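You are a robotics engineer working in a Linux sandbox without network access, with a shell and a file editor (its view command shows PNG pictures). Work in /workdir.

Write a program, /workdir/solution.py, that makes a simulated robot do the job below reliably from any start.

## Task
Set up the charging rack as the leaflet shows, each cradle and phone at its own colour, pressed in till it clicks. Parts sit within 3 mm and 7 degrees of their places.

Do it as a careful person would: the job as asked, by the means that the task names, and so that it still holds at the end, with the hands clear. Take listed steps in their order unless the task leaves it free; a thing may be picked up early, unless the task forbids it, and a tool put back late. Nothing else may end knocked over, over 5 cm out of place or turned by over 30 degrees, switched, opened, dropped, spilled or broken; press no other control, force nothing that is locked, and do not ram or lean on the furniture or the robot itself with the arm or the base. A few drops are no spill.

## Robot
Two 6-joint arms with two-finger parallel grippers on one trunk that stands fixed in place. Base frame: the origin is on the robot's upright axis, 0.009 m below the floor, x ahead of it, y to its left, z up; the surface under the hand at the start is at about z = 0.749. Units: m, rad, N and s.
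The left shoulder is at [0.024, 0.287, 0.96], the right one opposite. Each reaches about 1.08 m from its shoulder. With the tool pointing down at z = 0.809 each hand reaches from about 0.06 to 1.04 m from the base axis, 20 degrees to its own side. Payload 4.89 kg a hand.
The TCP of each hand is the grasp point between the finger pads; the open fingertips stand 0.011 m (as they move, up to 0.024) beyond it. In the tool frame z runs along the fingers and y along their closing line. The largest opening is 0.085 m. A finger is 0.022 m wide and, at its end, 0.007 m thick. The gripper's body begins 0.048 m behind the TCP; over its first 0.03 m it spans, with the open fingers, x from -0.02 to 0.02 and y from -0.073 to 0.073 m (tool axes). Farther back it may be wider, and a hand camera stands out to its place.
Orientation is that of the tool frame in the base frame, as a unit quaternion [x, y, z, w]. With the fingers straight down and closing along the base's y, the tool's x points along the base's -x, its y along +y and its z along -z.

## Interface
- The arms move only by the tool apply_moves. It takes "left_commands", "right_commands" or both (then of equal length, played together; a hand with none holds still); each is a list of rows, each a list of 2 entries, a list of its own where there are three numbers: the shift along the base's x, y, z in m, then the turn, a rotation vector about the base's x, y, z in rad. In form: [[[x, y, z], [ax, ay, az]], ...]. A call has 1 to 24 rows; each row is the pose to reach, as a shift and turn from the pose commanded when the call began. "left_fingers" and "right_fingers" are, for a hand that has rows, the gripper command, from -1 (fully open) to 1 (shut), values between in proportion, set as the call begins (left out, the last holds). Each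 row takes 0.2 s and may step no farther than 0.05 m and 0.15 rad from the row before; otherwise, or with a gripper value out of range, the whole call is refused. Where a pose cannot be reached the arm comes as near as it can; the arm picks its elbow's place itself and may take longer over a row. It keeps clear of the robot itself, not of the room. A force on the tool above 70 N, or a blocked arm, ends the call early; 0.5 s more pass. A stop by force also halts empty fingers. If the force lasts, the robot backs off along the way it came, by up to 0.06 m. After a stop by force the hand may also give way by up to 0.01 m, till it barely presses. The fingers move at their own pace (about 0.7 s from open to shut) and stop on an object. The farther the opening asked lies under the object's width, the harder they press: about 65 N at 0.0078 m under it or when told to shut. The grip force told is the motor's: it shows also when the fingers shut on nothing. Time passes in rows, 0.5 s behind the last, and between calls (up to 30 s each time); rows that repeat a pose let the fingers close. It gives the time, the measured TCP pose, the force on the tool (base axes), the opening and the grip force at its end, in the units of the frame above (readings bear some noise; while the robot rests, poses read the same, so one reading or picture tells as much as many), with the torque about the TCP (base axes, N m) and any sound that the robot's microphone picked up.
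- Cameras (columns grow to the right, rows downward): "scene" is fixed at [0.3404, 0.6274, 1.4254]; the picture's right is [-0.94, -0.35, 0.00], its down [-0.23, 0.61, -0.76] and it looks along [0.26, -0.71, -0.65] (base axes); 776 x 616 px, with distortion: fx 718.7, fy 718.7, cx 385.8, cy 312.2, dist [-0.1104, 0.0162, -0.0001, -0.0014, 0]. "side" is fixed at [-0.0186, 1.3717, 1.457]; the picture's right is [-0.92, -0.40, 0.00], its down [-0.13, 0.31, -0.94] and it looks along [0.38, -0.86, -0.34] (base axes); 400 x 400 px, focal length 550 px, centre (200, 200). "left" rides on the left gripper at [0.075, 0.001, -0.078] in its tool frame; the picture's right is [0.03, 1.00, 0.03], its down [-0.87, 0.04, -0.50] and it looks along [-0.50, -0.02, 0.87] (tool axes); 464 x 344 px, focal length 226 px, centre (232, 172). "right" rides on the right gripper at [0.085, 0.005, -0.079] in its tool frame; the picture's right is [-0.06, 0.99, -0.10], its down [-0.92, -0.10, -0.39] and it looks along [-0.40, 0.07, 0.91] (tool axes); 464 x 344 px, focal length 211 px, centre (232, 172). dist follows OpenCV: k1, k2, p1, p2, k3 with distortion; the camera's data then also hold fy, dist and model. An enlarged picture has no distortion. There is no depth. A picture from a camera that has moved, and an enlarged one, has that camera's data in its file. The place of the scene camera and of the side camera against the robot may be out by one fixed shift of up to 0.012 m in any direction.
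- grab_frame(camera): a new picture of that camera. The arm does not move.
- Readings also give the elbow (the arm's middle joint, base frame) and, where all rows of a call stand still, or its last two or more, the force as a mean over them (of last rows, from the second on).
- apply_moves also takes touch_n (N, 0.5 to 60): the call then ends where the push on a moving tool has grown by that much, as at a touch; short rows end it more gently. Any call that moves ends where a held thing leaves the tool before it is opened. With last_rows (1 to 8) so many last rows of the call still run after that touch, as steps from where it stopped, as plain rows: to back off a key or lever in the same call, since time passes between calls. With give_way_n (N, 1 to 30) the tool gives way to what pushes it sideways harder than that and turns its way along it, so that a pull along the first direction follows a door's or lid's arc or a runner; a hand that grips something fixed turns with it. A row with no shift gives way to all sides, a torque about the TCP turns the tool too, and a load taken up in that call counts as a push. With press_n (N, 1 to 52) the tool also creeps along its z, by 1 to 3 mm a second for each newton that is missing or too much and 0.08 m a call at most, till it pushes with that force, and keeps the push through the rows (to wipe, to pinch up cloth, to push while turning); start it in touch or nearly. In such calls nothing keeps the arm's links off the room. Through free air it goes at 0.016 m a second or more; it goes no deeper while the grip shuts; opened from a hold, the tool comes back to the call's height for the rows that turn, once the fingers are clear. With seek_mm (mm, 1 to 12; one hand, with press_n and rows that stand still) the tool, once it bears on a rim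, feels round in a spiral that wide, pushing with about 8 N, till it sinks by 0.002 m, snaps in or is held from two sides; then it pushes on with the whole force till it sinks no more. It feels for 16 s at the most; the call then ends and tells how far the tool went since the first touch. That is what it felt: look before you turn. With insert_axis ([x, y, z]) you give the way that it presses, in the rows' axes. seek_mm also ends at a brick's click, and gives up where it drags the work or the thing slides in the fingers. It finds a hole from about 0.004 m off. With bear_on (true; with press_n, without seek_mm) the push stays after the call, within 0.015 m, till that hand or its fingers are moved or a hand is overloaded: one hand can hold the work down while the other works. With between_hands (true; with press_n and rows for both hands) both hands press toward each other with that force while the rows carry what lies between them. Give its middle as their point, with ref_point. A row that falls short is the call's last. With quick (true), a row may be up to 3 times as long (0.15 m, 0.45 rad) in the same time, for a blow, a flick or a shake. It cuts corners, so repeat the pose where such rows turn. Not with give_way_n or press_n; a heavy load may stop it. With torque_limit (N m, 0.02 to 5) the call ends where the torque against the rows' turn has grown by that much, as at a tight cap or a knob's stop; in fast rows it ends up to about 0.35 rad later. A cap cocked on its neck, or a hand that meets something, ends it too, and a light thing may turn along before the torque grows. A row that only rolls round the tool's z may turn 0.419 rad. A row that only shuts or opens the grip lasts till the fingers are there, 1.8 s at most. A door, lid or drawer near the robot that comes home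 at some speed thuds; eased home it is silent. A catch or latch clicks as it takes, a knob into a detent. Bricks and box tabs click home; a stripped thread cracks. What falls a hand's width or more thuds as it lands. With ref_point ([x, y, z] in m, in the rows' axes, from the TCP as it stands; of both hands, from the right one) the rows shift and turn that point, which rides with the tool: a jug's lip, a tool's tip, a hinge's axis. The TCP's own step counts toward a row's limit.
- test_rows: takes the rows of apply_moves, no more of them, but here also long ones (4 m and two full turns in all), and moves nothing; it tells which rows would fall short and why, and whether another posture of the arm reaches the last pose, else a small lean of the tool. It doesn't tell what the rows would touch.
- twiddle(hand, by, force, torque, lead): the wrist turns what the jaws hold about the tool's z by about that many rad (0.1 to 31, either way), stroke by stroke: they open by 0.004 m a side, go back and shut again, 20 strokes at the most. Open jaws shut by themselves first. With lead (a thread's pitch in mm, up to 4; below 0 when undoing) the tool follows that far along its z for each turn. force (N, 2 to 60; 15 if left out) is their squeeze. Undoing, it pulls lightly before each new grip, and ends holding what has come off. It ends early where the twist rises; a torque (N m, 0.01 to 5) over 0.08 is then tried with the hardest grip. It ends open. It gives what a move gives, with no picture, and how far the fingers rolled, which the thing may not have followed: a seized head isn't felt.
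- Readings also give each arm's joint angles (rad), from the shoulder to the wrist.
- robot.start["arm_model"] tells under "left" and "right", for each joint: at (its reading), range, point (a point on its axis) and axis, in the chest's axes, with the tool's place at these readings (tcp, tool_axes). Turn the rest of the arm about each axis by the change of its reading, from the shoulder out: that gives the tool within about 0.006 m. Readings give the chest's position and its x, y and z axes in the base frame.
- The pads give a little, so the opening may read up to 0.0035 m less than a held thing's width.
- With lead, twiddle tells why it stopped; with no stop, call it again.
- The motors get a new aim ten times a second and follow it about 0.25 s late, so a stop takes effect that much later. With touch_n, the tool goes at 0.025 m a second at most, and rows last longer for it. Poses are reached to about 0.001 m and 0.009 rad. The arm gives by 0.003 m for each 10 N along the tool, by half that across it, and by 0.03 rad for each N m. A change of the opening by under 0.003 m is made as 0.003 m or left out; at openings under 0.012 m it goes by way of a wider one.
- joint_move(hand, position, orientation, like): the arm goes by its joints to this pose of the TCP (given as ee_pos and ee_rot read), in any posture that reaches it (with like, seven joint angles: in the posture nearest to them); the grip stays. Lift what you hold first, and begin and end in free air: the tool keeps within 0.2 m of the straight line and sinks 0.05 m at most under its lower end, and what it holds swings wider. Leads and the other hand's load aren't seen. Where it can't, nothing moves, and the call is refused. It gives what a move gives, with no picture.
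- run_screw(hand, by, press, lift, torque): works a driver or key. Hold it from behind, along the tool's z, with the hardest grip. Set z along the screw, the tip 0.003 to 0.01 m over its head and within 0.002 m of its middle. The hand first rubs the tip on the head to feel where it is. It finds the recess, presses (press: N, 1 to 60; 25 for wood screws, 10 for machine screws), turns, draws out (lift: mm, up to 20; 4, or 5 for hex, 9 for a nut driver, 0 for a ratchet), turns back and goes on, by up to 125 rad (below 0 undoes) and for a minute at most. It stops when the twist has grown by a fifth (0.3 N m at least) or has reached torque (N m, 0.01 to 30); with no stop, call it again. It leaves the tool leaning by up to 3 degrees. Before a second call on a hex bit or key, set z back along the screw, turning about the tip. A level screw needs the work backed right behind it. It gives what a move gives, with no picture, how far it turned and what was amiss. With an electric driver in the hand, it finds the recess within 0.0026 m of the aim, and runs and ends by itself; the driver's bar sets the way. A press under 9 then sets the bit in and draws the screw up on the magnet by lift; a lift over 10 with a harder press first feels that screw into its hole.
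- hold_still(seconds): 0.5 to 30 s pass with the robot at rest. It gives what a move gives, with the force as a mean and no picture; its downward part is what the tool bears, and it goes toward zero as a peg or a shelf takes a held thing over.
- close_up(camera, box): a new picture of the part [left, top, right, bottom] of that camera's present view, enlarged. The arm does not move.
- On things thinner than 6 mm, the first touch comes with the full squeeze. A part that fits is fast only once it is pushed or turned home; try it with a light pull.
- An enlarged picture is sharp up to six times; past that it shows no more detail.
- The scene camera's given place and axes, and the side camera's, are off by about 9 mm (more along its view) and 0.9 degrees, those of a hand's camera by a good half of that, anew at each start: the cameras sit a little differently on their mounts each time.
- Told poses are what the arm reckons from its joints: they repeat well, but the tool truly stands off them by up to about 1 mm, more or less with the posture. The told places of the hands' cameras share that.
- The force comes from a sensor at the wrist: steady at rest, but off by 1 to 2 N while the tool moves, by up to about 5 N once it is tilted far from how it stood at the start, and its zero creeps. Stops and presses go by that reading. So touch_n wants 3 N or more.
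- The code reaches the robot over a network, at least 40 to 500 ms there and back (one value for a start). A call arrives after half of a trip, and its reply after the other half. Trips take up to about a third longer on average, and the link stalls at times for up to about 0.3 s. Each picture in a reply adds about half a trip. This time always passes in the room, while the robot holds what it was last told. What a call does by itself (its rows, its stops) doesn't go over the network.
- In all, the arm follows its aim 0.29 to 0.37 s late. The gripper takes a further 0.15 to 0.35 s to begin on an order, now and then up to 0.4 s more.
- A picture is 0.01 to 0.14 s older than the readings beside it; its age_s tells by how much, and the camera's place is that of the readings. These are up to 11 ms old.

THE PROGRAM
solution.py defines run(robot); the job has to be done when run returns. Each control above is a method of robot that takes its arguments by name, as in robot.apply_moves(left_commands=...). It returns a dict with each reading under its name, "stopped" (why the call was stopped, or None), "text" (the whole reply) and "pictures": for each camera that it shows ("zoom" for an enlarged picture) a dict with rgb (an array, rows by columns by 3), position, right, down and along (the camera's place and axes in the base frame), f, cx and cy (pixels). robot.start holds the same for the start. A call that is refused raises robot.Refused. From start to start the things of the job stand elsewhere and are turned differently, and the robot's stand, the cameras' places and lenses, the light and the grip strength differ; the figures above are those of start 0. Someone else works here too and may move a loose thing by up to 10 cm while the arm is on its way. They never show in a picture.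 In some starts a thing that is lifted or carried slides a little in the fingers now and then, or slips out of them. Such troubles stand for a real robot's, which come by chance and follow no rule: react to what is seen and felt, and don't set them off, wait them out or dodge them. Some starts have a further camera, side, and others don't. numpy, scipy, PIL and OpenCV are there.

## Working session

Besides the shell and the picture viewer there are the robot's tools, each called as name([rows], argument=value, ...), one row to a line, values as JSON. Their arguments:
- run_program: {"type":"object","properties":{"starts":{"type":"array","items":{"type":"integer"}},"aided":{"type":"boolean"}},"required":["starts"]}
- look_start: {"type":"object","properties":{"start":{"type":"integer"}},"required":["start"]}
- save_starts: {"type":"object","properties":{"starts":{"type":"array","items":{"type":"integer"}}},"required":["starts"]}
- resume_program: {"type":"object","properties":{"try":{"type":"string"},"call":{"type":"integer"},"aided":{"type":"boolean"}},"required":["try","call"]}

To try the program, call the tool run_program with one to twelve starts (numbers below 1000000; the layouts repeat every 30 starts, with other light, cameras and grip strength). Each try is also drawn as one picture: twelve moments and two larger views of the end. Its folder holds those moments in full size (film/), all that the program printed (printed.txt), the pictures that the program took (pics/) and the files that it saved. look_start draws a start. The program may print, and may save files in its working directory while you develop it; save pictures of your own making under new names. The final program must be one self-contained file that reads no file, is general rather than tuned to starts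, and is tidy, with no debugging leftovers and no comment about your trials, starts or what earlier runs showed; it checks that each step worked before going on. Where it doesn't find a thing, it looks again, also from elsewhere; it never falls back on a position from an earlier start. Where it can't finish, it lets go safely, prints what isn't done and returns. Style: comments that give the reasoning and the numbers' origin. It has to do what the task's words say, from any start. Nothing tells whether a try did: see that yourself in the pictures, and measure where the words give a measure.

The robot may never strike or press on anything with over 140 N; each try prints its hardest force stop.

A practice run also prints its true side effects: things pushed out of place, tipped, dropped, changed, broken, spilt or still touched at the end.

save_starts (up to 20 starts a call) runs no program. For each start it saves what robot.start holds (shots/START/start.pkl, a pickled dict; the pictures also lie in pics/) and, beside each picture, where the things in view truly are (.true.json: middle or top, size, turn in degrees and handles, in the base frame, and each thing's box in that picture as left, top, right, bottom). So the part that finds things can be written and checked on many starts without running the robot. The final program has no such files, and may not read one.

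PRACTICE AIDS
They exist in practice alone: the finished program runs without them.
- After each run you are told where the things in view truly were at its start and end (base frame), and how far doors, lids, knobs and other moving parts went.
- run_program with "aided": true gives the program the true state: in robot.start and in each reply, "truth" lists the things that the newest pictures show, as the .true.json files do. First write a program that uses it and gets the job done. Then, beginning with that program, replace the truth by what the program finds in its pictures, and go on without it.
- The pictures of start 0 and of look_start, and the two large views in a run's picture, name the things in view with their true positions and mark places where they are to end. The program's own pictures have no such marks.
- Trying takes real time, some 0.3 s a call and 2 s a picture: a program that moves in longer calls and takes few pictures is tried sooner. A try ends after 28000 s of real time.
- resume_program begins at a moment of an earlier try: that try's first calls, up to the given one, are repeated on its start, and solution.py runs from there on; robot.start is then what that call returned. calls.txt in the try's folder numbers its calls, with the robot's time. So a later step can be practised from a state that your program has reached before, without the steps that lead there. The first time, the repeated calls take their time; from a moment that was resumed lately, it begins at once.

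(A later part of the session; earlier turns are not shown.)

```bash
cd /workdir && cat src/h_job.py
```

```text
# ----------------------------------------------------------------------------------- the job

# Where a camera looks at the labels from, in the rack's axes, for its calibration: the eye, how far
# aside it aims, and the hand's yaw. Yawing shows the camera's offset across the tool, leaning its
# offset along the tool, and shifting along the rack its own turn.
CALIBRATION_VIEWS = [
    ((-0.08, 0, 0.32), 0, 0), ((0, 0.06, 0.28), 0, -1.3), ((-0.06, 0.14, 0.27), 0, 0),
    ((-0.06, 0.07, 0.28), 0.07, 0), ((-0.17, 0, 0.22), 0, 0), ((-0.02, 0, 0.22), 0, 0),
    ((-0.06, -0.07, 0.28), -0.07, 0), ((-0.06, -0.14, 0.27), 0, 0), ((0, -0.06, 0.28), 0, 1.3)]
# A part that meets its seat's rim is measured and tried again: once at the same spot, then round
# it, in steps of the 0.0012 m from which a seat catches it.
RETRIES = 0.0012 * np.array([(0, 0), (0, 0), (0, 1), (1, 0), (0, -1), (-1, 0), (1, 1), (-1, -1),
                             (1, -1), (-1, 1), (0, 2), (0, -2), (2, 0), (-2, 0)])
# The most push on a part while it is held. A cradle has little of the pads on it and would slide,
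# so it is pressed home with the fingertips; a divider only has to reach the bottom of its slot.
PUSH_IN_GRIP = {'cradle': 8, 'divider': 8, 'phone': 26}


class Job:
    """The two arms, what is known about the kit, and the steps of the work."""

    def __init__(self, robot):
        self.left, self.right = Arm(robot, 'left'), Arm(robot, 'right')
        self.left.partner, self.right.partner = self.right, self.left
        self.rack = None
        self.mat = None    # the rack's pose when first seen, which tells where the mat lies
        self.parts = []
        self.grasp = None  # of the part in work

    @property
    def safe_height(self):
        """For the TCP: the fingertips then pass 0.04 m over a seated phone."""
        return (TABLE_GUESS if self.mat is None else self.mat[2, 3]) + 0.22

    @property
    def meeting_point(self):
        """For hand-overs: over the free mat before the rack, with the hands above the phones."""
        return transform(self.mat, (-0.15, 0, 0.19))

    def fixtures(self):
        """Boxes for the table, the mat (0.003 m thick), the leaflet that leans behind it, and the
        clips. The two tops count as 0.002 m lower, so that fingertips may go right down to them."""
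        scale = self.rack.scale
        boxes = [(make_pose((0, 0, -0.105)), (1, 1, 0.1)),
                 (make_pose((-0.075 * scale, 0, -0.012)), (0.152 * scale, 0.295 * scale, 0.01)),
                 (make_pose((0.27, 0, 0.15), turn([0, 0.6, 0])), (0.02, 0.3, 0.2))]
        for kind, (pitch, apart, half) in CLIPS.items():
            for index, end in itertools.product(range(COUNT[kind]), (-1, 1)):
                offset = ((index - (COUNT[kind] - 1) / 2) * pitch, end * apart, half[2])
                boxes.append((make_pose(scale * np.add(ROWS[kind], offset)), scale * np.array(half)))
        return [(self.mat @ pose, np.array(half)) for pose, half in boxes]

    def others(self, part):
        return [other for other in self.parts if other is not part and other.pose is not None]

    def obstacles(self, part):
        return self.fixtures + [other.box for other in [self.rack] + self.others(part)]

    def match(self, part, views, screen_up=False):
        return Match(part, views, self.rack, self.others(part), self.mat, screen_up)

    def park(self, arm):
        """Out of the other arm's way: in front of its own shoulder, well above the table."""
        rest = make_pose([0.38, 0.33 * arm.side, TABLE_GUESS + 0.3], TOOL_DOWN)
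        if norm(arm.tool[:3, 3] - rest[:3, 3]) > 0.01:
            arm.travel(rest, self.safe_height)

    def aim(self, arm, target, eye, yaw):
        # Three rows of rest let the arm settle; a picture is up to 0.14 s older than its pose.
        end = arm.viewing_pose(target, eye, yaw)
        arm.travel(end, min(self.safe_height, end[2, 3]), rest=3)

    # -- finding the rack

    def spot_rack(self):
        """A first, rough place of the rack. Each view from 0.4 m up covers 0.5 x 0.7 m, and
        together they take in all that both arms reach."""
        for arm in (self.right, self.left):
            self.park(arm.partner)
            for x, y in ((0.66, 0), (0.8, -0.15), (0.8, 0.15), (0.5, 0.15), (0.5, -0.15),
                         (0.66, 0.3 * arm.side)):
                target = np.array([x, y, TABLE_GUESS + RACK_SIZE[2]])
                self.aim(arm, target, target + (-0.12, 0, 0.4), 0)
                view = arm.picture(box_corners(make_pose(target), (0.25, 0.35, 0)))
                row = find_label_row(view, target)
                if row:
                    return Rack(*row)
        raise Trouble('the rack is nowhere to be seen')

    def calibrate_camera(self, arm, rough):
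        """Calibrate a hand's camera, if need be from other heights; gives the rack as it sees it."""
        self.park(arm.partner)
        middle, axes = rough.labels[2], rough.pose[:3, :3]
        for rise in (0, 0.04, -0.02):
            sightings = []
            for eye, aside, yaw in CALIBRATION_VIEWS:
                self.aim(arm, middle + aside * axes[:, 1], middle + axes @ eye + rise * UP,
                         rough.yaw + yaw)
                view = arm.picture(box_corners(make_pose(middle, axes), (0.05, 0.14, 0)))
                row = find_label_row(view, middle)
                found = Rack(*row).measure(view) if row else {}
                if len(found) >= 3:
                    sightings.append((view, Rack(*row), found))
            rack = calibrate(arm, sightings)
            if rack:
                return rack
        raise Trouble('the %s camera does not see the labels well' % arm.name)

    def prepare(self):
        self.rack = self.calibrate_camera(self.right, self.spot_rack())
        self.mat = self.rack.pose.copy()
        self.calibrate_camera(self.left, self.rack)

    def follow_rack(self, *views):
        """Bring the rack and what sits in it up to date, from the first view that shows enough."""
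        seen = any(self.rack.track(view) for view in views)
        debug('  UNTRACKED' * (not seen))
        for part in self.parts:
            if part.place is not None:
                part.pose = self.rack.seat(part.kind, part.place)
        return seen

    def find_rack_again(self):
        """Look at the labels from the front, where nothing in the rack hides them."""
        for arm, aside in ((self.right, 0), (self.left, 0.06), (self.right, -0.06)):
            middle, axes = self.rack.labels[2], self.rack.pose[:3, :3]
            self.park(arm.partner)
            arm.grip(FULL_OPENING)
            self.aim(arm, middle, middle + axes @ (-0.16, aside, 0.32), self.rack.yaw)
            view = arm.picture(box_corners(make_pose(middle), (0.1, 0.22, 0)))
            row = find_label_row(view, middle)
            if row and abs(row[1] / PITCH - self.rack.scale) < 0.02:
                self.rack = Rack(row[0], self.rack.scale * PITCH)
            if self.follow_rack(view):
                return

    # -- finding the parts

    def look_round(self, centre, height, half=(0.08, 0.16)):
        """Seven views of a patch of the mat from a ring above it, by the arm on that side."""
        aside = transform(inv(self.mat), centre)[1]
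        at_end = abs(aside) > 0.12
        arm = self.left if (aside if at_end else centre[1]) > 0 else self.right
        self.park(arm.partner)
        arm.grip(FULL_OPENING)
        # The picture's long side goes along the rows, which run fore and aft at the mat's ends.
        yaw = np.arctan2(self.mat[1, 0], self.mat[0, 0]) + at_end * arm.side * np.pi / 2
        axes = turn(yaw * UP)
        space = box_corners(make_pose(centre + height / 2 * UP, axes), (*half, height / 2))
        views = []
        for angle in np.arange(7) * 2 * np.pi / 7:
            ring = axes @ (0.09 * np.cos(angle), 0.13 * np.sin(angle), 0)
            eye = centre + ring + axes @ (-0.04, 0, 0.31 + height / 3)
            self.aim(arm, centre + 0.3 * ring + 0.6 * height * UP, eye, yaw)
            views.append(arm.picture(space))
        return views

    def take_stock(self):
        """Find the parts that stand in their rows. Any others count as lost."""
        for kind, row in ROWS.items():
            centre = self.rack.point(row)
            views = self.look_round(centre, PART_SIZE[kind][2])
            parts = [Part(kind, None if kind == 'divider' else index, self.rack.scale)
                     for index in range(COUNT[kind])]
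            self.parts += parts
            for part in parts:
                part.pose = self.match(part, views).search(centre, standing=True)
            # Once more, now that it is known which of them hide each other.
            for part in parts:
                match = self.match(part, views)
                score, pose = match.settle(part.pose, part.pose, STANDING)
                part.pose = match.way_round(pose) if score > FOUND[kind] else None
                part.last_seen = centre
                debug('  stock', part, '%.2f' % score)

    def review(self, part, views):
        """Check that a part is still where it is thought to be; if not, it counts as lost."""
        match = self.match(part, views)
        score, pose = match.refine(part.pose, TUMBLED / 2)
        distance, angle = distance_and_angle(pose, part.pose)
        debug('  review', part, part.place, '%.2f %.1f %.1f' % (score, distance * 1000, np.degrees(angle)))
        clear = score > FOUND[part.kind]
        if part.place is not None:
            # Between the phones, only a strip of a seated divider shows. Its depth was felt; for
            # the rest, the limits are the task's 0.003 m and 7 degrees.
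            askew = norm((pose - part.pose)[:2, 3]) > 0.003 or angle > 0.12
            if score < FOUND[part.kind] / 3.5 or clear and askew:
                part.troubles += 1
                part.lose()
        elif not clear:
            part.lose()
        elif distance > 0.002 or angle > 0.05:
            _, part.pose = match.at_rest(pose)

    def seek(self, part, views, centre):
        """Search some views for a lost part, which may stand, lean, lie or have fallen into its
        seat. How it should look depends on its pose, so each guess is matched anew."""
        def match_at(pose):
            part.pose = pose
            return self.match(part, views)

        match = match_at(None)
        guesses = [match.search(centre, standing) for standing in (True, False)]
        if part.kind == 'phone':
            guesses.append(self.match(part, views, screen_up=True).search(centre, standing=False))
        guesses = [match_at(guess).way_round(guess) for guess in guesses]
        fits = [match_at(guess).at_rest(guess) for guess in guesses]
        seats = [self.rack.seat(part.kind, index) for index in self.empty_seats(part)]
        fits += [match_at(seat).settle(seat, seat, TUMBLED / 6) for seat in seats]
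        debug('  fits', [round(100 * fit[0]) for fit in fits])
        score, pose = max(fits, key=lambda fit: fit[0])
        match = match_at(pose)
        found = score > FOUND[part.kind] and match.filled(pose)
        part.pose = match.way_round(pose) if found else None
        debug('  search', part, '%.2f' % score, pose[:3, 3] * 1000, part.pose is not None and part.pose[2, :3] * 100)

    def survey(self, centre, seated_too=False):
        """Look round a spot: check the loose parts there and seek the lost ones. Phones are sought
        first, since their screens could pass for dividers."""
        centre = np.append(centre[:2], self.mat[2, 3])
        views = self.look_round(centre, 0.08, (0.12, 0.18))
        self.follow_rack(*views)
        for part in self.parts:
            near = part.pose is not None and norm(part.pose[:2, 3] - centre[:2]) < 0.14
            if near and (part.place is None or seated_too and not part.latched):
                self.review(part, views)
        for part in reversed(self.parts):
            if part.pose is None:
                self.seek(part, views, centre)

    def check_rack(self):
        """Check by eye what sits in the rack without having clicked."""
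        if any(part.place is not None and not part.latched for part in self.parts):
            self.survey(self.rack.pose[:3, 3], seated_too=True)

    def find_lost_parts(self):
        """Look for each where it was last, then at the three rows and behind the rack. It takes two
        rounds, since looking for one can show that another is gone."""
        for part in self.parts * 2:
            if part.pose is None and part.troubles < MOST_TROUBLES:
                for centre in [part.last_seen, *transform(self.mat, [*ROWS.values(), (0.05, 0, 0)])]:
                    self.survey(centre)
                    if part.pose is not None:
                        break
                else:
                    part.troubles = MOST_TROUBLES

    # -- choosing the next part

    def empty_seats(self, part):
        taken = [other.place for other in self.parts if other.kind == part.kind]
        return [index for index in range(COUNT[part.kind])
                if index not in taken and part.colour in (index, None)]

    def free_seat(self, part):
        """The index of the seat that a part can go to now, or None."""
        cradles = [other.place for other in self.parts if other.kind == 'cradle']
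        if part.kind == 'phone' and part.colour not in cradles:
            return None
        loose = [other.box for other in self.others(part) if other.place is None]
        for index in self.empty_seats(part):
            seat = self.rack.seat(part.kind, index)
            if part.room([seat, shifted(seat, HOVER * UP)], loose) > 0.002:
                return index
        return None

    def goals(self, part):
        """Cradles and dividers fit either way round."""
        seat = self.rack.seat(part.kind, self.free_seat(part))
        return [seat] if part.kind == 'phone' else [seat, seat @ make_pose(0, turn(np.pi * UP))]

    def grasps(self, part, pose, goals):
        """The arm on the side of the part's row is preferred."""
        arms = (self.left, self.right) if part.kind == 'divider' else (self.right, self.left)
        return grasps_for(part, pose, goals, arms, self.obstacles(part))

    def first_stop(self, grasp):
        """Where the tool takes a part: over its seat or, without a goal, to the other hand."""
        if grasp.goal is None:
            return self.showing_poses(grasp)[0]
        return shifted(grasp.goal @ grasp.hold, HOVER * UP)

    def choose(self, kind):
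        """The grasp for the next part of a kind, or None. What lies on the rack goes first, and
        what lies under another part last. Within each group, hand-overs come last. The rack is
        filled from the right, which keeps each seat in view, unless that takes a poor grasp."""
        waiting = [part for part in self.parts
                   if part.kind == kind and part.waiting and self.free_seat(part) is not None]
< truncated lines 290-376 >
...old the part out to the other hand, 60 degrees from the vertical, and
        turn it so that each side comes into view."""
        axes = turn([-grasp.arm.side * np.pi / 3, 0, 0]) @ TOOL_DOWN
        roll = grasp.arm.posture(make_pose(self.meeting_point, axes)).roll
        turned = axes @ turn((roll + np.linspace(-1.7, 1.7, 4)[:, None]) * UP)
        return make_pose(self.meeting_point - turned @ inv(grasp.hold)[:3, 3], turned)

    def inspect(self):
        """Measure the hold by showing the part to the free hand's camera. The holding hand's own
        camera adds the side that faces its palm."""
        grasp, centre = self.grasp, self.meeting_point
        arm, watcher = grasp.arm, grasp.arm.partner
        self.aim(watcher, centre, centre + (0, 0.26 * watcher.side, 0.14), 0)
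        tools, views = [], []
        for pose in self.showing_poses(grasp):
            arm.move(pose, rest=3)
            tools.append(arm.tool)
            views.append(watcher.picture(box_corners(grasp.held_pose, grasp.part.half + 0.02)))
        for tool, view in zip(tools, views):
            view.carry(arm.tool @ inv(tool))
        self.measure_hold(views + [arm.picture(box_corners(grasp.held_pose, grasp.part.half + 0.02))])

    def hand_over(self, taken):
        """The giving hand opens only once the other one reads the part's width."""
        given, taker = self.grasp, taken.arm
        given.arm.move(meeting_pose(self.meeting_point, given, taken) @ given.hold, pace=0.8)
        tool = given.held_pose @ taken.hold
        taker.grip(taken.opening(TAKING_PLAY))
        taker.move(shifted(tool, -0.12 * tool[:3, 2]), shifted(tool, -0.05 * tool[:3, 2]))
        if not taker.feel(tool, 7, step=0.005):
            taken.close()
        if taken.holding:
            self.grasp = taken
        leaving = given if self.grasp is taken else taken
        leaving.release(-0.12 * leaving.arm.tool[:3, 2])
        if leaving is taken:
            raise Trouble('the other hand did not get hold of it')

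    def regrasp(self):
        """Pass the part from hand to hand till one of them holds it as its seat requires."""
        part = self.grasp.part
        finals = [grasp for goal in self.goals(part) for grasp in self.grasps(part, goal, [goal])]
        finals = sorted((grasp for grasp in finals if grasp.axis == 0), key=lambda grasp: grasp.cost)
        for _ in range(6):  # the longest chains have four
            self.inspect()
            self.hand_over(next_grasp(self.meeting_point, self.grasp, finals))
            if self.grasp.goal is not None:
                return
        raise Trouble('it cannot be turned the right way up')

    # -- seating a part

    def watch(self):
        """A view of the held part by the free hand. A part slides along the pads, so the best eye
        looks along their closing line, with the part's corners and three labels in sight."""
        grasp = self.grasp
        watcher, closing = grasp.arm.partner, grasp.arm.tool[:3, 1]
        corners = box_corners(grasp.held_pose, grasp.part.half)
        labels = self.rack.labels + 0.001 * UP
        target = (2 * corners.mean(0) + labels[2]) / 3
        boxes = self.obstacles(grasp.part) + grasp.arm.standing_boxes

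        def merit(tool):
            eye = (tool @ watcher.mount)[:3, 3]
            corners_seen = (first_hit(eye, corners, boxes) > 1).mean()
            labels_seen = (first_hit(eye, labels, boxes) > 1).mean()
            room = clearance(tool[None], watcher.boxes(watcher.opening), boxes)[0]
            return (2 * corners_seen + 2 * min(labels_seen, 0.6) + abs(unit(eye - target) @ closing)
                    - 20 * shortfall(room, 0.03))

        ways = [turn((self.rack.yaw - watcher.side * bearing) * UP) @ (-np.cos(rise), 0, np.sin(rise))
                for bearing in np.radians([75, 55, 35]) for rise in np.radians([35, 45, 55])]
        tools = [watcher.viewing_pose(target, target + 0.28 * way, self.rack.yaw) for way in ways]
        watcher.travel(max(tools, key=merit), self.safe_height, rest=3)
        nearest = labels[np.argsort(norm(labels - corners.mean(0), axis=1))[:3]]
        return watcher.picture(np.vstack([
            box_corners(grasp.held_pose, grasp.part.half + 0.015),
            box_corners(make_pose(nearest.mean(0), self.rack.pose[:3, :3]), (0.015, 0.07, 0))]))

    def measure_over_seat(self):
        """Measure the rack and the held part in the same two views, one from each hand. Tells
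        whether the part is the right way round."""
        grasp = self.grasp
        side_view = self.watch()
        own_view = grasp.arm.picture(np.vstack([box_corners(grasp.held_pose, grasp.part.half + 0.01),
                                                box_corners(*self.rack.box)]))
        self.follow_rack(own_view, side_view)
        for view in (own_view, side_view):
            self.rack.anchor(view)
        self.measure_hold([side_view, own_view])
        return is_near(grasp.held_pose, grasp.goal, angle=0.35)

    def bring_over_seat(self):
        """Carry the part over its seat and measure it there. If it is not held as the seat requires,
        which may show only then, it goes from hand to hand first."""
        for _ in range(6):
            grasp = self.grasp
            self.park(grasp.arm.partner)
            self.carry(self.first_stop(grasp), grasp.route)
            if grasp.goal is None:
                self.regrasp()
            elif self.measure_over_seat():
                return
            else:
                grasp.goal = grasp.route = None
        raise Trouble('it is not clear which way round it is')

    def lower_into_seat(self, index, offset):
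        """Lower the part by feel. Gives how far it still stands proud if it got 0.003 m past the
        seat's rim; else it is lifted again."""
        grasp = self.grasp
        arm, part = grasp.arm, grasp.part
        depth = part.scale * (POCKET_DEPTH if part.kind == 'phone' else BAY_DEPTH)
        seats = self.rack.seat(part.kind, index) @ make_pose((*offset, 0)) @ part.flips
        seated = seats[norm(turn_between(grasp.goal, seats), axis=1).argmin()] @ grasp.hold
        arm.sounds.clear()
        # The second, short move takes out what the first one fell short by.
        arm.move(shifted(seated, (depth + 0.008) * UP))
        arm.move(shifted(seated, (depth + 0.003) * UP))
        arm.feel(shifted(seated, -0.003 * UP), 7)
        proud = arm.tool[2, 3] - seated[2, 3]
        debug('  proud %.1f' % (proud * 1000), arm.sounds)
        if arm.clicked or grasp.holding and proud < depth - 0.003:
            return proud
        arm.move(shifted(arm.tool, 0.02 * UP))
        return None

    def insert(self, index):
        """Put the held part in its seat and let it go."""
        self.bring_over_seat()
        grasp = self.grasp
        arm, part = grasp.arm, grasp.part
        for offset in RETRIES:
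            proud = self.lower_into_seat(index, offset)
            if proud is not None or not self.measure_over_seat():
                break
        if proud is None:
            raise Trouble('it does not go into its seat')
        arm.press(PUSH_IN_GRIP[part.kind], proud + 0.001)
        grasp.release((GRIP_DEPTH[part.kind] + 0.012) * UP)

    def press_home(self, force):
        """Press on the middle of a part's top with the fingertips, up to a force or a click."""
        arm, part = self.grasp.arm, self.grasp.part
        opening = 0.012 if part.kind == 'cradle' else 0  # a tip on each side of a cradle's pocket
        top = transform(part.pose, part.half * UP)
        tool = fingertip_pose(arm, [top], [part.pose[:3, 0]], opening, self.obstacles(part))
        if tool is None:
            raise Trouble('it is out of reach for pressing')
        arm.grip(opening)
        if is_near(tool, arm.tool, 0.05, 0.6):
            arm.move(shifted(tool, 0.012 * UP))
        else:
            self.park(arm.partner)
            arm.travel(shifted(tool, 0.012 * UP), self.safe_height)
        arm.feel(shifted(tool, -0.003 * UP), 5)
        debug('  touch %.1f' % ((arm.tool[2, 3] - tool[2, 3]) * 1000), 'tilt', tool[2, 2])
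        arm.press(force, 0.007)
        arm.back_off(0.02 * UP)

    def fit(self):
        """Bring the chosen part to its seat, unless it fell into it, and see to it that it clicks.
        That takes up to 49 N, and the sensor may be 5 N out."""
        part = self.grasp.part
        index = self.free_seat(part)
        self.grasp.arm.sounds.clear()
        if not any(is_near(part.pose, goal, 0.003, 0.06) for goal in self.goals(part)):
            self.pick()
            self.insert(index)
        part.pose, part.place = self.rack.seat(part.kind, index), index
        for force in (56, 60, 60):
            if part.clicks and not self.grasp.arm.clicked:
                self.press_home(force)
        part.latched = self.grasp.arm.clicked

    # -- when things go wrong

    def set_down(self):
        """Stand or lay the held part on the freest spot of the mat before the rack."""
        grasp = self.grasp
        arm, part = grasp.arm, grasp.part
        poses = np.array([self.mat @ make_pose((x, y, np.abs(axes[2]) @ part.half), axes)
                          for axes in QUARTER_TURNS
                          for x in (-0.12, -0.15) for y in np.linspace(-0.12, 0.12, 25)])
        tools, obstacles = poses @ grasp.hold, self.obstacles(part)
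        # The first two obstacles are the table and the mat, which it is meant to touch.
        room = clearance(tools, grasp.load + grasp.hand(RELEASE_PLAY), obstacles[2:])
        cost = strain(arm, tools, obstacles) + norm(turn_between(arm.tool, tools), axis=1) - 60 * room
        tool = tools[cost.argmin()]
        self.park(arm.partner)
        self.carry(shifted(tool, HOVER * UP))
        arm.feel(shifted(tool, -0.005 * UP), 4)

    def let_go(self):
        """After a trouble: free the hands, and forget where the part in work is."""
        grasp = self.grasp
        arm, part = grasp.arm, grasp.part
        if grasp.holding:
            try:
                self.set_down()
            except Trouble:
                if grasp.holding:  # lower it on the spot, then
                    arm.feel(shifted(arm.tool, (self.mat[2, 3] - arm.tool[2, 3]) * UP), 5, step=0.003)
        if not part.done:
            if arm.opening < grasp.width + WIDTH_SLACK:  # it was in the fingers up to here
                part.pose = grasp.held_pose
            part.lose()
        self.grasp = None
        if grasp.holding:
            grasp.release(0.04 * way_out(arm.tool))
        self.park(arm.partner)
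        self.park(arm)

    def make_room(self):
        """Fallen parts can lie so that none can be taken or seated. Then one is pushed on by 0.05 m
        with the shut fingertips: one that has no grasp if possible, by its freest way. Tells
        whether there was one to push."""
        pushes = []
        for part in (part for part in self.parts if part.waiting and part.fallen):
            handicap = 0.02 * bool(self.grasps(part, part.pose, []))
            for side in SIDES[np.abs(SIDES @ part.pose[2, :3]) < 0.75]:
                way = unit(part.pose[:3, :3] @ side * (1, 1, 0))
                # It is thought a little raised, so that what it lies on doesn't count.
                path = [shifted(part.pose, far * way + 0.004 * UP) for far in (0.015, 0.03, 0.05)]
                if transform(inv(self.mat), path[-1][:3, 3])[0] > TABLE_EDGE + 0.07:
                    cost = (handicap + part.troubles * RANDOM.uniform(0, 0.01)
                            - part.room(path, self.obstacles(part)))
                    pushes.append((cost, part, transform(part.pose, -side * part.half), way))
        pushes.sort(key=lambda push: push[0])
        for (_, part, edge, way), arm in itertools.product(pushes, (self.right, self.left)):
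            spots = edge + np.outer((-0.02, 0.01, 0.04), way)
            tool = fingertip_pose(arm, spots, [way, np.cross(way, UP)], 0, self.obstacles(part))
            if tool is not None:
                debug(arm.robot.last['t'], 'SHOVE', part, arm.name, way, _)
                part.troubles += 1
                part.lose()
                self.park(arm.partner)
                arm.grip(0)
                arm.travel(shifted(tool, 0.03 * UP), self.safe_height)
                arm.feel(tool, 4)
                arm.feel(shifted(arm.tool, spots[-1] - spots[0]), 8, step=0.005)
                debug('  shoved', (arm.tool - tool)[:3, 3] * 1000)
                arm.back_off(0.03 * UP - 0.01 * way)
                return True
        return False

    # -- the whole job

    def fit_next_part(self):
        """One part more, in the leaflet's order; tells whether there was one to fit."""
        if self.grasp:  # the last one ran into trouble; if it fell, it may have hit the rack
            self.let_go()
            self.find_rack_again()
            self.find_lost_parts()
            self.check_rack()
        self.find_lost_parts()
        self.grasp = next(filter(None, map(self.choose, COUNT)), None)
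        if not self.grasp:
            return False
        part = self.grasp.part
        debug(self.grasp.arm.robot.last['t'], self.grasp.part, self.grasp.arm.name, 'cost %.1f axis %d' % (self.grasp.cost, self.grasp.axis), self.grasp.hold[:3, 2], 'HANDOVER' * (self.grasp.goal is None))
        self.fit()
        self.grasp = None
        # The dividers are checked when all of them are in, and again at the end.
        last = all(other.place is not None for other in self.parts if other.kind == part.kind)
        if not part.done or last and part.kind != 'cradle':
            self.check_rack()
        return True

    def work(self):
        """Fit part after part. After a trouble, the hands are freed and the part is found anew."""
        self.prepare()
        self.take_stock()
        for _ in range(4 * MOST_TROUBLES):
            try:
                while self.fit_next_part() or self.make_room():
                    pass
                return
            except Trouble as trouble:
                debug('  TROUBLE', trouble)
                print('Trouble with the %s: %s' % (self.grasp.part if self.grasp else 'arms', trouble))
                if self.grasp:
                    self.grasp.part.troubles += 1
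        raise Trouble('too much went wrong')

    def finish(self):
        """Leave with the hands empty and clear, and tell what is not done."""
        if self.grasp:
            with contextlib.suppress(Trouble):
                self.let_go()
        for arm in (self.left, self.right):
            with contextlib.suppress(Trouble):
                self.park(arm)
        for part in self.parts:
            if not part.done:
                print('Not done: the %s' % part)


def run(robot):
    job = Job(robot)
    try:
        job.work()
    except Trouble as trouble:
        print('The rack is not set up: %s' % trouble)
    job.finish()
```

```bash
cd /workdir && sed -n 286,380p src/h_job.py
```

```text
        what lies under another part last. Within each group, hand-overs come last. The rack is
        filled from the right, which keeps each seat in view, unless that takes a poor grasp."""
        waiting = [part for part in self.parts
                   if part.kind == kind and part.waiting and self.free_seat(part) is not None]
        on_rack = [part for part in waiting if part.room([part.pose], [self.rack.box]) < 0.01]
        uncovered = [part for part in waiting
                     if part.room([shifted(part.pose, 0.008 * UP)], self.obstacles(part)) > -0.002]
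        for parts, straight in itertools.product((on_rack, uncovered, waiting), (True, False)):
            grasps = [grasp for part in parts if part.pose[2, 2] > 0.7 or not straight
                      for grasp in self.grasps(part, part.pose, self.goals(part) if straight else [])]
            first = min(map(self.free_seat, parts), default=None)
            for grasp in grasps:
                grasp.cost += 1.2 * (self.free_seat(grasp.part) != first)
                # Chance keeps a grasp that fails from being tried over and over.
                grasp.cost += max(grasp.part.troubles - 1, 0) * RANDOM.uniform(0, 2)
            for grasp in sorted(grasps, key=lambda grasp: grasp.cost):
                grasp.route = carry_route(grasp, self.first_stop(grasp), self.obstacles(grasp.part))
                if grasp.route:
                    return grasp
        return None

    # -- picking and carrying

    def look_again(self):
        """Make sure, from just above it, that the part is still where it was; a fallen one may also
        have settled. One view can favour a place beside the true one, so each doubt that a new
        survey does not clear up makes it count for less."""
        arm, part = self.grasp.arm, self.grasp.part
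        match = self.match(part, [arm.picture(box_corners(part.pose, part.half + 0.012))])
        score, pose = match.settle(part.pose, part.pose, TUMBLED / 6)
        rival, _ = match.refine(part.pose, TUMBLED if part.fallen else STANDING * (2, 5, 1, 1, 1, 1))
        debug('  again %.2f %.2f' % (score, rival), (inv(part.pose) @ pose)[:3, 3] * 1000)
        part.doubts += 1
        if score < max(FOUND[part.kind] / 2, rival - 0.15 * part.doubts):
            raise Trouble('it has been moved')
        part.pose, part.doubts = pose, 0

    def pick(self):
        """Hover with the fingertips just clear of the part, look, go down by feel and grip."""
        grasp = self.grasp
        arm, part, opening = grasp.arm, grasp.part, grasp.opening(grasp.play)
        tool = part.pose @ grasp.hold
        out = way_out(tool)
        clear = ((box_corners(*part.box) - transform(tool, (0, 0, tip_reach(opening)))) @ out).max()
        above = shifted(tool, (clear + 0.015) * out)
        self.park(arm.partner)
        arm.grip(opening)
        arm.travel(above, self.safe_height, rest=2)
        self.look_again()
        tool = part.pose @ grasp.hold
        arm.move(shifted(tool, (clear + 0.01) * out))
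        if grasp.pinching:  # it would slip away under fingertips that are not right down beside it
            arm.feel(shifted(tool, -0.005 * out), 4)
        else:
            arm.feel(tool, 4, step=0.005)
        debug('  short %.1f' % ((arm.tool[:3, 3] - tool[:3, 3]) @ out * 1000))
        if (arm.tool[:3, 3] - tool[:3, 3]) @ out < 0.002:
            grasp.close()
        if not grasp.holding:
            arm.grip(opening)
            arm.back_off(above[:3, 3] - arm.tool[:3, 3])
            raise Trouble('the fingers did not get round it')
        grasp.hold = inv(part.pose) @ shifted(tool, (arm.tool[:3, 3] - tool[:3, 3]) @ out * out)

    def carry(self, end, planned=None):
        grasp = self.grasp
        grasp.part.pose = grasp.held_pose
        route = carry_route(grasp, end, self.obstacles(grasp.part)) or planned
        if not route:
            raise Trouble('there is no free way for it')
        grasp.arm.move(*route, pace=0.8)

    def measure_hold(self, views):
        """Correct the hold from views of the held part."""
        grasp, part = self.grasp, self.grasp.part
        if not grasp.holding:
            raise Trouble('it slipped out of the fingers')
        part.pose = grasp.held_pose
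        match = self.match(part, views)
        score, pose = match.refine(part.pose, grasp.spread)
        debug('  held %.2f' % score, (inv(part.pose) @ pose)[:3, 3] * 1000, np.degrees(turn_between(np.eye(4), inv(part.pose) @ pose)))
        if score < FOUND[part.kind] / 2:
            raise Trouble('it is not seen in the fingers')
        part.pose = match.way_round(pose)
        debug('  merit', 'FLIPPED' if distance_and_angle(pose, part.pose)[1] > 1 else '')
        grasp.hold = inv(part.pose) @ grasp.arm.tool

    # -- passing a part from hand to hand

    def showing_poses(self, grasp):
        """Tool poses that hold the part out to the other hand, 60 degrees from the vertical, and
        turn it so that each side comes into view."""
        axes = turn([-grasp.arm.side * np.pi / 3, 0, 0]) @ TOOL_DOWN
        roll = grasp.arm.posture(make_pose(self.meeting_point, axes)).roll
        turned = axes @ turn((roll + np.linspace(-1.7, 1.7, 4)[:, None]) * UP)
```

```bash
cd /workdir && ls runs/026_start154; cut -c1-170 runs/026_start154/debug.txt | tail -90
```

```text
calls.txt
debug.txt
film
film.png
log.pkl
pics
printed.txt
solution.py
  search divider 0.65 [578.4 142.6 768.5] [93.3  1.2 36.1]
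  review divider 3 0.56 0.5 0.7
  review divider 2 0.50 0.6 0.7
  review divider 0 0.53 2.4 0.7
  review divider 1 0.45 2.3 2.6
905.5 divider left cost 2.0 axis 1 [-1.  -0.  -0.3] HANDOVER
  again 0.46 0.62 [-0.1  0.5  0.3]
  short -5.2
  held 0.60 [-0.7  0.1 -0.8] [-0.3  0.7  0.6]
  merit 
  held 0.44 [-0.2 -1.4 -0.4] [ 0.4  0.  -0.1]
  merit 
  held 0.60 [ 0.  -0.2 -0.1] [-0.1 -0.  -0. ]
  merit 
  held 0.58 [-0.   1.1 -0.2] [-0.3 -0.  -0. ]
  merit 
  proud -0.3 []
  pressed [-3.1 -3.  19.9] [0.6 0.2 0.2] [ 0.   0.  -6.9] []
1185.1 divider left cost -0.3 axis 0 [ 0.  0. -1.] 
  again 0.40 0.42 [-0.2  0.   0. ]
  short 0.2
  held 0.71 [-0.  -0.7 -0.5] [ 0.1 -0.   0. ]
  merit 
  proud -0.2 []
  pressed [0.6 1.9 9.5] [ 0.1 -0.2  0. ] [-0.3  0.  -4.6] []
  review divider 3 0.56 0.4 0.7
  review divider 2 0.51 0.4 0.2
  review divider 4 0.51 0.7 0.4
  review divider 0 0.59 0.7 0.5
  review divider 1 0.45 0.5 0.7
  review divider 5 0.58 1.8 2.1
1267.8 phone for bay 2 from the right right cost -0.2 axis 0 [ 0.  0. -1.] 
  again 0.70 0.68 [-0. -0. -0.]
  short -0.1
  held 0.79 [0.  0.7 0.6] [ 0.2  0.1 -0. ]
  merit 
  proud 2.1 []
  pressed [-1.  -1.3 16. ] [ 0.6  0.2 -1.4] [ 0.   0.  -9.2] ['snap']
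1331.7 phone for bay 3 from the right right cost -0.2 axis 0 [ 0.  0. -1.] 
  again 0.87 0.87 [ 0. -0. -0.]
  short -0.6
  held 0.83 [-0.   1.3 -0.3] [0.2 0.  0. ]
  merit 
  proud 0.6 []
  pressed [-1.3 -0.8 16. ] [ 0.1  0.4 -1.1] [ 0.   0.  -9.2] ['snap']
1390.8 phone for bay 4 from the right right cost -0.4 axis 0 [ 0.  0. -1.] 
  again 0.82 0.83 [-0.2  0.   0. ]
  short 0.3
  INDUCED 9 26
   HEARD 1413.8 thud
  TROUBLE induced: the held thing left the tool
  fits [0, 51, 51, 0]
  search phone for bay 4 from the right 0.51 [ 644.7 -141.2  802.6] [71.6  0.4 69.8]
  review divider 3 0.35 0.7 1.1
  review divider 2 0.15 2.2 2.2
  review divider 4 0.47 0.2 0.7
  review divider 0 0.22 4.4 7.0
  review divider 1 0.24 1.1 1.1
  review divider 5 0.59 1.7 1.1
  review phone for bay 4 from the right None 0.46 1.4 0.3
1489.0 phone for bay 5 from the right right cost 0.9 axis 0 [ 0.  0. -1.] 
  again 0.79 0.80 [-0.2 -0.1 -0.1]
  short 0.3
  held 0.78 [-0.1  0.8 -0.2] [-0.  0. -0.]
  merit 
  proud 1.2 []
  pressed [ 0.  -1.1 15.6] [-0.4  0.  -1.2] [ 0.   0.  -9.2] ['snap']
1547.5 phone for bay 4 from the right right cost 1.6 axis 1 [-1.  0.  0.] HANDOVER
  again 0.55 0.55 [-0.3 -0.  -0.2]
  short -5.5
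  held 0.68 [-0.4  0.1 -0.5] [-0.6 -0.5 -0.7]
  merit 
  held 0.33 [0.1 1.  0.6] [-0.4  0.   0. ]
  merit 
  proud 0.5 []
  pressed [-2.1  1.9 16.9] [ 0.3 -0.4 -0.9] [-0.1  0.1 -9.2] ['snap']
1674.8 phone for bay 1 from the right right cost -0.3 axis 0 [ 0.  0. -1.] 
  again 0.65 0.65 [ 0. -0. -0.]
  short -0.2
  held 0.49 [-0.   0.3  0.5] [0. 0. 0.]
  merit 
  proud 1.7 []
  pressed [-2.8 -1.6 18. ] [ 0.   0.6 -1. ] [-0.2  0.  -9.2] ['snap']
  review divider 3 0.22 0.9 2.8
  review divider 2 0.15 2.5 2.2
  review divider 4 0.18 0.4 1.9
  review divider 0 0.19 4.3 5.2
  review divider 1 0.19 1.1 1.7
  review divider 5 0.37 1.1 1.1
real 1516.464468240738
```

```bash
cd /workdir && cat runs/026_start154/printed.txt | cut -c1-250 | tail -30; cat runs/026_start168/printed.txt | cut -c1-250 | tail -30; cat dev_run.py; cat src/a_head.py
```

```text
VERDICT 16 [('grey divider', np.float64(3.7), 1, 7)]
Not done: the divider
Not done: the phone for bay 1 from the right
VERDICT 16 [('grey divider', np.float64(3.4), 0, 7), ('grey divider', np.float64(15.2), 0, 90), ('pink phone', np.float64(126.6), 90, 0)]
import inspect as _inspect
def _hook(job, spy):
    pic = Arm.picture
    def picture(self, points):
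        spy.tag = '/'.join(f.function for f in _inspect.stack(0)[1:3])
        g = job.grasp
        spy.extra = job.rack and dict(part=g and job.parts.index(g.part), parts=[(p.kind, p.colour, p.pose) for p in job.parts], places=[p.place for p in job.parts], rack=job.rack.pose, hold=g and g.hold, arm=g and g.arm.name, centre=np.mean(points, 0))
        return pic(self, points)
    Arm.picture = picture
def verdict(job, spy):
    spy.tag = 'scene'; spy.grab_frame(camera='scene')
    if spy.truth:
        bad = []
        for t in spy.truth:
            c, k = t['name'].split()
            seats = [job.rack.seat(k, i) for i in (range(6) if c == 'grey' else [NAMES.index(c)])]
            s = min(seats, key=lambda s: norm(s[:3, 3] - t['centre'])); d = norm(s[:3, 3] - t['centre'])
            y = np.degrees(wrap(np.radians(t['yaw']) - np.arctan2(s[1, 0], s[0, 0]))); y = y if k == 'phone' else (y + 90) % 180 - 90
            if d > 0.003 or abs(y) > 5 or t['tilt'] > 4: bad.append((t['name'], round(d * 1000, 1), round(y), t['tilt']))
        print('VERDICT', len(spy.truth), bad)
def run(robot, make=None):
    spy = Spy(robot); job = (make or Job)(spy); job.spy = spy; t0 = time.time(); _hook(job, spy)
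    try:
        try: job.work()
        except Trouble as e: print('FATAL', e); debug(traceback.format_exc())
        job.finish(); verdict(job, spy)
    except Exception:
        debug(traceback.format_exc()); print('EXC', traceback.format_exc()[-300:])
    debug('real', time.time() - t0)
    spy.save(err={a.name: a.mount_error for a in (job.left, job.right)}, rack=job.rack and (job.mat, job.rack.scale), colours={a.name: (a.white, a.hues) for a in (job.left, job.right)})
"""Set up the charging rack in the leaflet's order: cradles, then dividers, then phones.

A seat catches a part from only about 1 mm off, while the cameras' told places are out by 5 to
12 mm. So each hand's camera is first calibrated on the rack's five colour labels. The parts are
then found by their outlines in many views. Each is looked at again just before it is taken, and is
measured in the fingers, against the rack, just before it goes in: the rack stands loose, and parts
may be moved, slide or fall. A fallen part is sought, picked up as it lies and, if need be, passed
from hand to hand till it is the right way up.

Poses are 4 x 4 matrices in the base frame. A box is a pose with half sizes. Units: m, rad and N.
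"""
import collections
import contextlib
import functools
import itertools

import cv2
import numpy as np
from numpy.linalg import inv, norm
from scipy.linalg import block_diag
from scipy.optimize import least_squares
from scipy.spatial.transform import Rotation

UP = np.array([0.0, 0.0, 1.0])
SIDES = np.vstack([np.eye(3), -np.eye(3)])
QUARTER_TURNS = Rotation.create_group('O').as_matrix().round()  # the 24 ways to lay a box square
RANDOM = np.random.default_rng(0)

# From the robot's description.
TOOL_DOWN = np.diag([-1.0, 1.0, -1.0])
FULL_OPENING = 0.085
HALF_PAD = 0.011
TABLE_GUESS = 0.749  # good to about 0.012: enough for a first look and for parking the hands

# The kit, as measured in rectified close-ups. All of it shares one scale factor, which differs by
# some percent from kit to kit and is read off the labels' spacing. The rack's frame has its origin
# on the mat under the rack's middle, x away from the labels and y to the left.
COUNT = {'cradle': 5, 'divider': 6, 'phone': 5}  # in the leaflet's order
PITCH = 0.048
RACK_SIZE = np.array([0.116, 0.267, 0.020])
LABEL_SIZE = np.array([0.011, 0.028])
LABEL_X = -0.0495
BAY_DEPTH = 0.008     # of the bays and the dividers' slots alike
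POCKET_DEPTH = 0.012  # of a cradle's pocket
# A part's frame has x across its thickness (out of a phone's screen), y along it and z up.
PART_SIZE = {'cradle': (0.024, 0.080, 0.024), 'divider': (0.004, 0.080, 0.060),
             'phone': (0.009, 0.064, 0.132)}
DIVIDER_CUT = 0.008   # a divider's two upper corners are cut off
PHONE_CORNER = 0.009  # radius
BEVEL = {'cradle': 0.0012, 'divider': 0.0003, 'phone': 0.002}
LOOKS_SMALLER = 0.00025  # outlines in pictures lie so far inside what the fingers feel
# The kit's mat: the middles of its three rows, where the parts are looked for first, and the pairs
# of clips along two of them (pitch, half their distance, half size).
ROWS = {'cradle': (-0.158, 0, 0), 'divider': (-0.075, 0.229, 0), 'phone': (-0.075, -0.229, 0)}
CLIPS = {'divider': (0.0455, 0.0355, (0.0065, 0.0095, 0.007)),
         'phone': (0.055, 0.029, (0.009, 0.0085, 0.008))}
TABLE_EDGE, LEAFLET_EDGE = -0.265, 0.12  # x of the table's near edge, and the least of the leaflet


class Trouble(Exception):
    """A step did not work out."""


# ---------------------------------------------------------------------------------- geometry

def unit(vector):
    return vector / norm(vector, axis=-1, keepdims=True)


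def turn(rotation_vector):
    return Rotation.from_rotvec(rotation_vector).as_matrix()


def turn_between(start, end):
    """The rotation vector, in base axes, that takes one pose's axes to another's."""
    return Rotation.from_matrix(end[..., :3, :3] @ start[:3, :3].T).as_rotvec()


def swing(start, end):
    """The rotation vector of the shortest turn from one direction to another."""
    axis = np.cross(start, end)
    return axis * np.arctan2(norm(axis), start @ end) / max(norm(axis), 1e-9)


def make_pose(position, axes=np.eye(3)):
    pose = np.zeros(axes.shape[:-2] + (4, 4))
    pose[..., :3, :3], pose[..., :3, 3], pose[..., 3, 3] = axes, position, 1
    return pose


def nudge(steps):
    """Poses from six numbers each: a shift and a rotation vector."""
    return make_pose(steps[..., :3], turn(steps[..., 3:]))


def distance_and_angle(pose, other):
    return norm(pose[:3, 3] - other[:3, 3]), norm(turn_between(pose, other))


def is_near(pose, other, distance=np.inf, angle=np.inf):
    return np.less(distance_and_angle(pose, other), (distance, angle)).all()


def shifted(pose, shift):
    pose = pose.copy()
    pose[..., :3, 3] += shift
    return pose


def transform(pose, points):
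    """Points of any shape by one pose, or a list of points by each of many poses."""
    origin = pose[:3, 3] if pose.ndim == 2 else pose[:, None, :3, 3]
    return np.asarray(points) @ pose[..., :3, :3].swapaxes(-1, -2) + origin


def wrap(angle):
    return (angle + np.pi) % (2 * np.pi) - np.pi


def level_grid(pose, half_x, half_y, step):
    """Points that cover a rectangle in a pose's x-y plane, rows along x and columns along y."""
    rows, columns = (np.arange(-round(half / step), round(half / step) + 1) * step
                     for half in (half_x, half_y))
    return pose[:3, 3] + rows[:, None, None] * pose[:3, 0] + columns[:, None] * pose[:3, 1]


def box_corners(pose, half):
    return transform(pose, np.array(list(itertools.product((-1, 1), repeat=3))) * half)


def box_gap(poses, half, other_pose, other_half):
    """How far a box, at each of many poses, at least stays from another; below 0 they overlap.

    By the separating axis theorem: the widest gap along the boxes' axes and their cross products.
    """
    local = inv(other_pose) @ poses
    own = local[:, :3, :3].swapaxes(1, 2)
    crossed = np.cross(own[:, :, None], np.eye(3)).reshape(-1, 9, 3)
    axes = unit(np.concatenate([own, np.broadcast_to(np.eye(3), own.shape), crossed + 1e-9], 1))
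    apart = np.abs(axes @ local[:, :3, 3:])[..., 0]
    return (apart - np.abs(axes) @ other_half - np.abs(axes @ local[:, :3, :3]) @ half).max(1)


def clearance(tools, carried, obstacles):
    """For each tool pose, the least gap between boxes that ride on the tool and standing ones."""
    least = np.full(len(tools), 0.05)
    for pose, half in carried:
        poses = tools @ pose
        for other_pose, other_half in obstacles:
            beyond = np.abs(transform(inv(other_pose), poses[:, :3, 3])) - other_half
            near = norm(np.maximum(beyond, 0), axis=1) - norm(half) < least
            if near.any():
                gap = box_gap(poses[near], half, other_pose, other_half)
                least[near] = np.minimum(least[near], gap)
    return least


def first_hit(eye, points, boxes):
    """At what share of the way from an eye to each point the ray first meets a box, else inf."""
    share = np.full(points.shape[:-1], np.inf)
    for pose, half in boxes:
        start, ray = transform(inv(pose), eye), (points - eye) @ pose[:3, :3] + 1e-12
        middle, spread = -start / ray, half / np.abs(ray)
        enter, leave = (middle - spread).max(-1), (middle + spread).min(-1)
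        share = np.where((0 < enter) & (enter < leave), np.minimum(share, enter), share)
    return share
```

```bash
cd /workdir && cut -c1-150 runs/026_start168/debug.txt | grep -v merit | grep -n "" | sed -n '75,400p' | head -150
```

```text
75:  again 0.45 0.47 [-0.3 -0.   0. ]
76:  short 0.3
77:  held 0.44 [-0.1  0.8 -0.6] [ 0.3 -0.   0.1]
78:  proud -0.1 []
79:  pressed [-2.2 -0.7 13.1] [-0.1  0.1  0. ] [ 0.   0.  -6.9] []
80:573.1 divider left cost -0.3 axis 0 [ 0.  0. -1.] 
81:  again 0.60 0.62 [-0. -0.  0.]
82:  short -0.2
83:  held 0.61 [ 0.  -1.9  0.2] [0.5 0.  0. ]
84:  proud 0.8 []
85:  pressed [-2.   0.1  8.4] [ 0.2  0.  -0.2] [-0.   0.  -4.6] []
86:612.1 divider left cost -0.3 axis 0 [ 0.  0. -1.] 
87:  again 0.64 0.65 [-0.  0.  0.]
88:  short 0.0
89:  INDUCED 7 28
90:   HEARD 636.2 thud
91:  TROUBLE induced: the held thing left the tool
92:  review divider None 0.37 1.7 1.5
93:  fits [47, 47, 0, 6, 0]
94:  search divider 0.47 [660.  224.2 767.7] [  0.  -0. 100.]
95:  review divider 1 0.53 1.1 0.6
96:  review divider 2 0.46 2.1 0.6
97:  review divider 0 0.49 2.8 0.5
98:698.4 divider left cost 1.6 axis 1 [-0.  0. -1.] 
99:  again 0.62 0.60 [ 0.1 -0.1  0.3]
100:  short 0.4
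101:  held 0.70 [ 0.8 -0.2 -0.9] [-0.5  0.2 -0.3]
102:  proud 0.6 []
103:  pressed [-0.8  1.1  8.3] [ 0.4 -0.1 -0.1] [ 0.   0.  -4.6] []
104:736.6 divider left cost -0.3 axis 0 [ 0.  0. -1.] 
105:  again 0.64 0.64 [-0.1  0.   0. ]
106:  short 0.4
107:  held 0.59 [-0.1 -1.5 -1.1] [-0.2  0.   0. ]
108:  proud -0.9 []
109:  pressed [1.2 1.1 7.5] [ 0.5  0.  -0.2] [ 0.   0.  -4.6] []
110:777.2 divider left cost -0.3 axis 0 [ 0.  0. -1.] 
111:  again 0.65 0.62 [-0.5 -0.   0. ]
112:  short -0.2
113:  held 0.74 [ 0.  -0.6 -0.9] [ 0.1  0.  -0. ]
114:  proud -0.7 []
115:  pressed [-4.8  1.9 10. ] [ 0.4 -0.2 -0.1] [ 0.   0.  -4.6] []
116:  review divider 1 0.52 1.2 0.4
117:  review divider 5 0.50 2.1 2.3
118:  review divider 3 0.55 1.6 0.7
119:  review divider 4 0.46 1.2 3.1
120:  review divider 2 0.47 2.4 1.0
121:  review divider 0 0.64 0.5 1.0
122:842.0 phone for bay 2 from the right right cost -0.1 axis 0 [ 0.  0. -1.] 
123:  again 0.73 0.71 [0.6 0.  0. ]
124:  short -0.3
125:  held 0.74 [-0.  -0.4 -1.1] [0.4 0.  0. ]
126:  proud 0.1 []
127:  pressed [-1.  0. 14.] [ 0.2 -0.7 -1. ] [ 0.   0.  -9.2] ['snap']
128:   HEARD 892.0 pop
129:895.1 phone for bay 3 from the right right cost -0.2 axis 0 [ 0.   0.3 -1. ] 
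130:  again 0.89 0.88 [0.4 0.1 0.1]
131:  short -0.6
132:  INDUCED 8 24
133:   HEARD 914.2 thud
134:  TROUBLE induced: the held thing left the tool
135:  review phone for bay 1 from the right None 0.35 0.6 0.3
136:  review phone for bay 5 from the right None 0.53 0.9 0.4
137:  fits [0, 1, 49, 0]
138:  search phone for bay 3 from the right 0.49 [849.1 -52.  771.6] [89.   4.6 45.3]
139:  review divider 1 0.16 5.0 5.7
140:  review divider 5 0.50 1.7 2.1
141:  review divider 3 0.56 1.9 0.9
142:  review divider 4 0.44 1.1 2.4
143:  review divider 2 0.38 2.7 1.7
144:  review divider 0 -0.00 1.5 1.3
145:  review phone for bay 3 from the right None 0.51 1.2 2.1
146:  fits [5, 44, -2]
147:  search divider 0.44 [797.8 -14.8 763.5] [-99.3 -11.4  -0.9]
148:985.5 phone for bay 3 from the right right cost 3.7 axis 1 [-1.  -0.  -0.3] HANDOVER
149:  again 0.61 0.62 [-0.4 -0.2  0.1]
150:  short -4.8
151:  held 0.66 [-1.7  0.1 -0.8] [ 0.4 -1.3  2.1]
152:  held 0.66 [-0.4 -0.1  0.4] [-0.6 -0.1  0.2]
153:  held 0.66 [-0.1  0.1 -1.6] [ 0.4  0.3 -0.1]
154:  held 0.58 [0.1 1.7 0.7] [-0.7 -0.   0.1]
155:  proud 1.4 []
156:  pressed [ 3.2  0.5 13.1] [ 0.4  0.2 -1.3] [ 0.   0.  -9.2] ['snap']
157:1202.6 phone for bay 5 from the right right cost 0.3 axis 0 [ 0.   0.3 -1. ] 
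158:  again 0.86 0.88 [ 0.1 -0.  -0. ]
159:  short 0.1
160:  held 0.72 [ 0.1  1.3 -0. ] [ 0.5 -0.   0. ]
161:  proud 0.9 []
162:  pressed [-1.6 -0.7 12.8] [-0.2 -0.1 -1.2] [ 0.   0.  -9.2] ['snap']
163:1257.1 phone for bay 4 from the right right cost -0.0 axis 0 [ 0.   0.3 -1. ] 
164:  again 0.94 0.94 [ 0.1  0.  -0.1]
165:  short -0.1
166:  held 0.62 [ 0.1 -0.2  1. ] [-0.2 -0.   0. ]
167:  proud 2.1 []
168:  pressed [-1.6 -0.9 12. ] [ 0.1 -0.5 -1.5] [ 0.   0.  -9.2] ['snap']
169:real 1260.7779190540314
```

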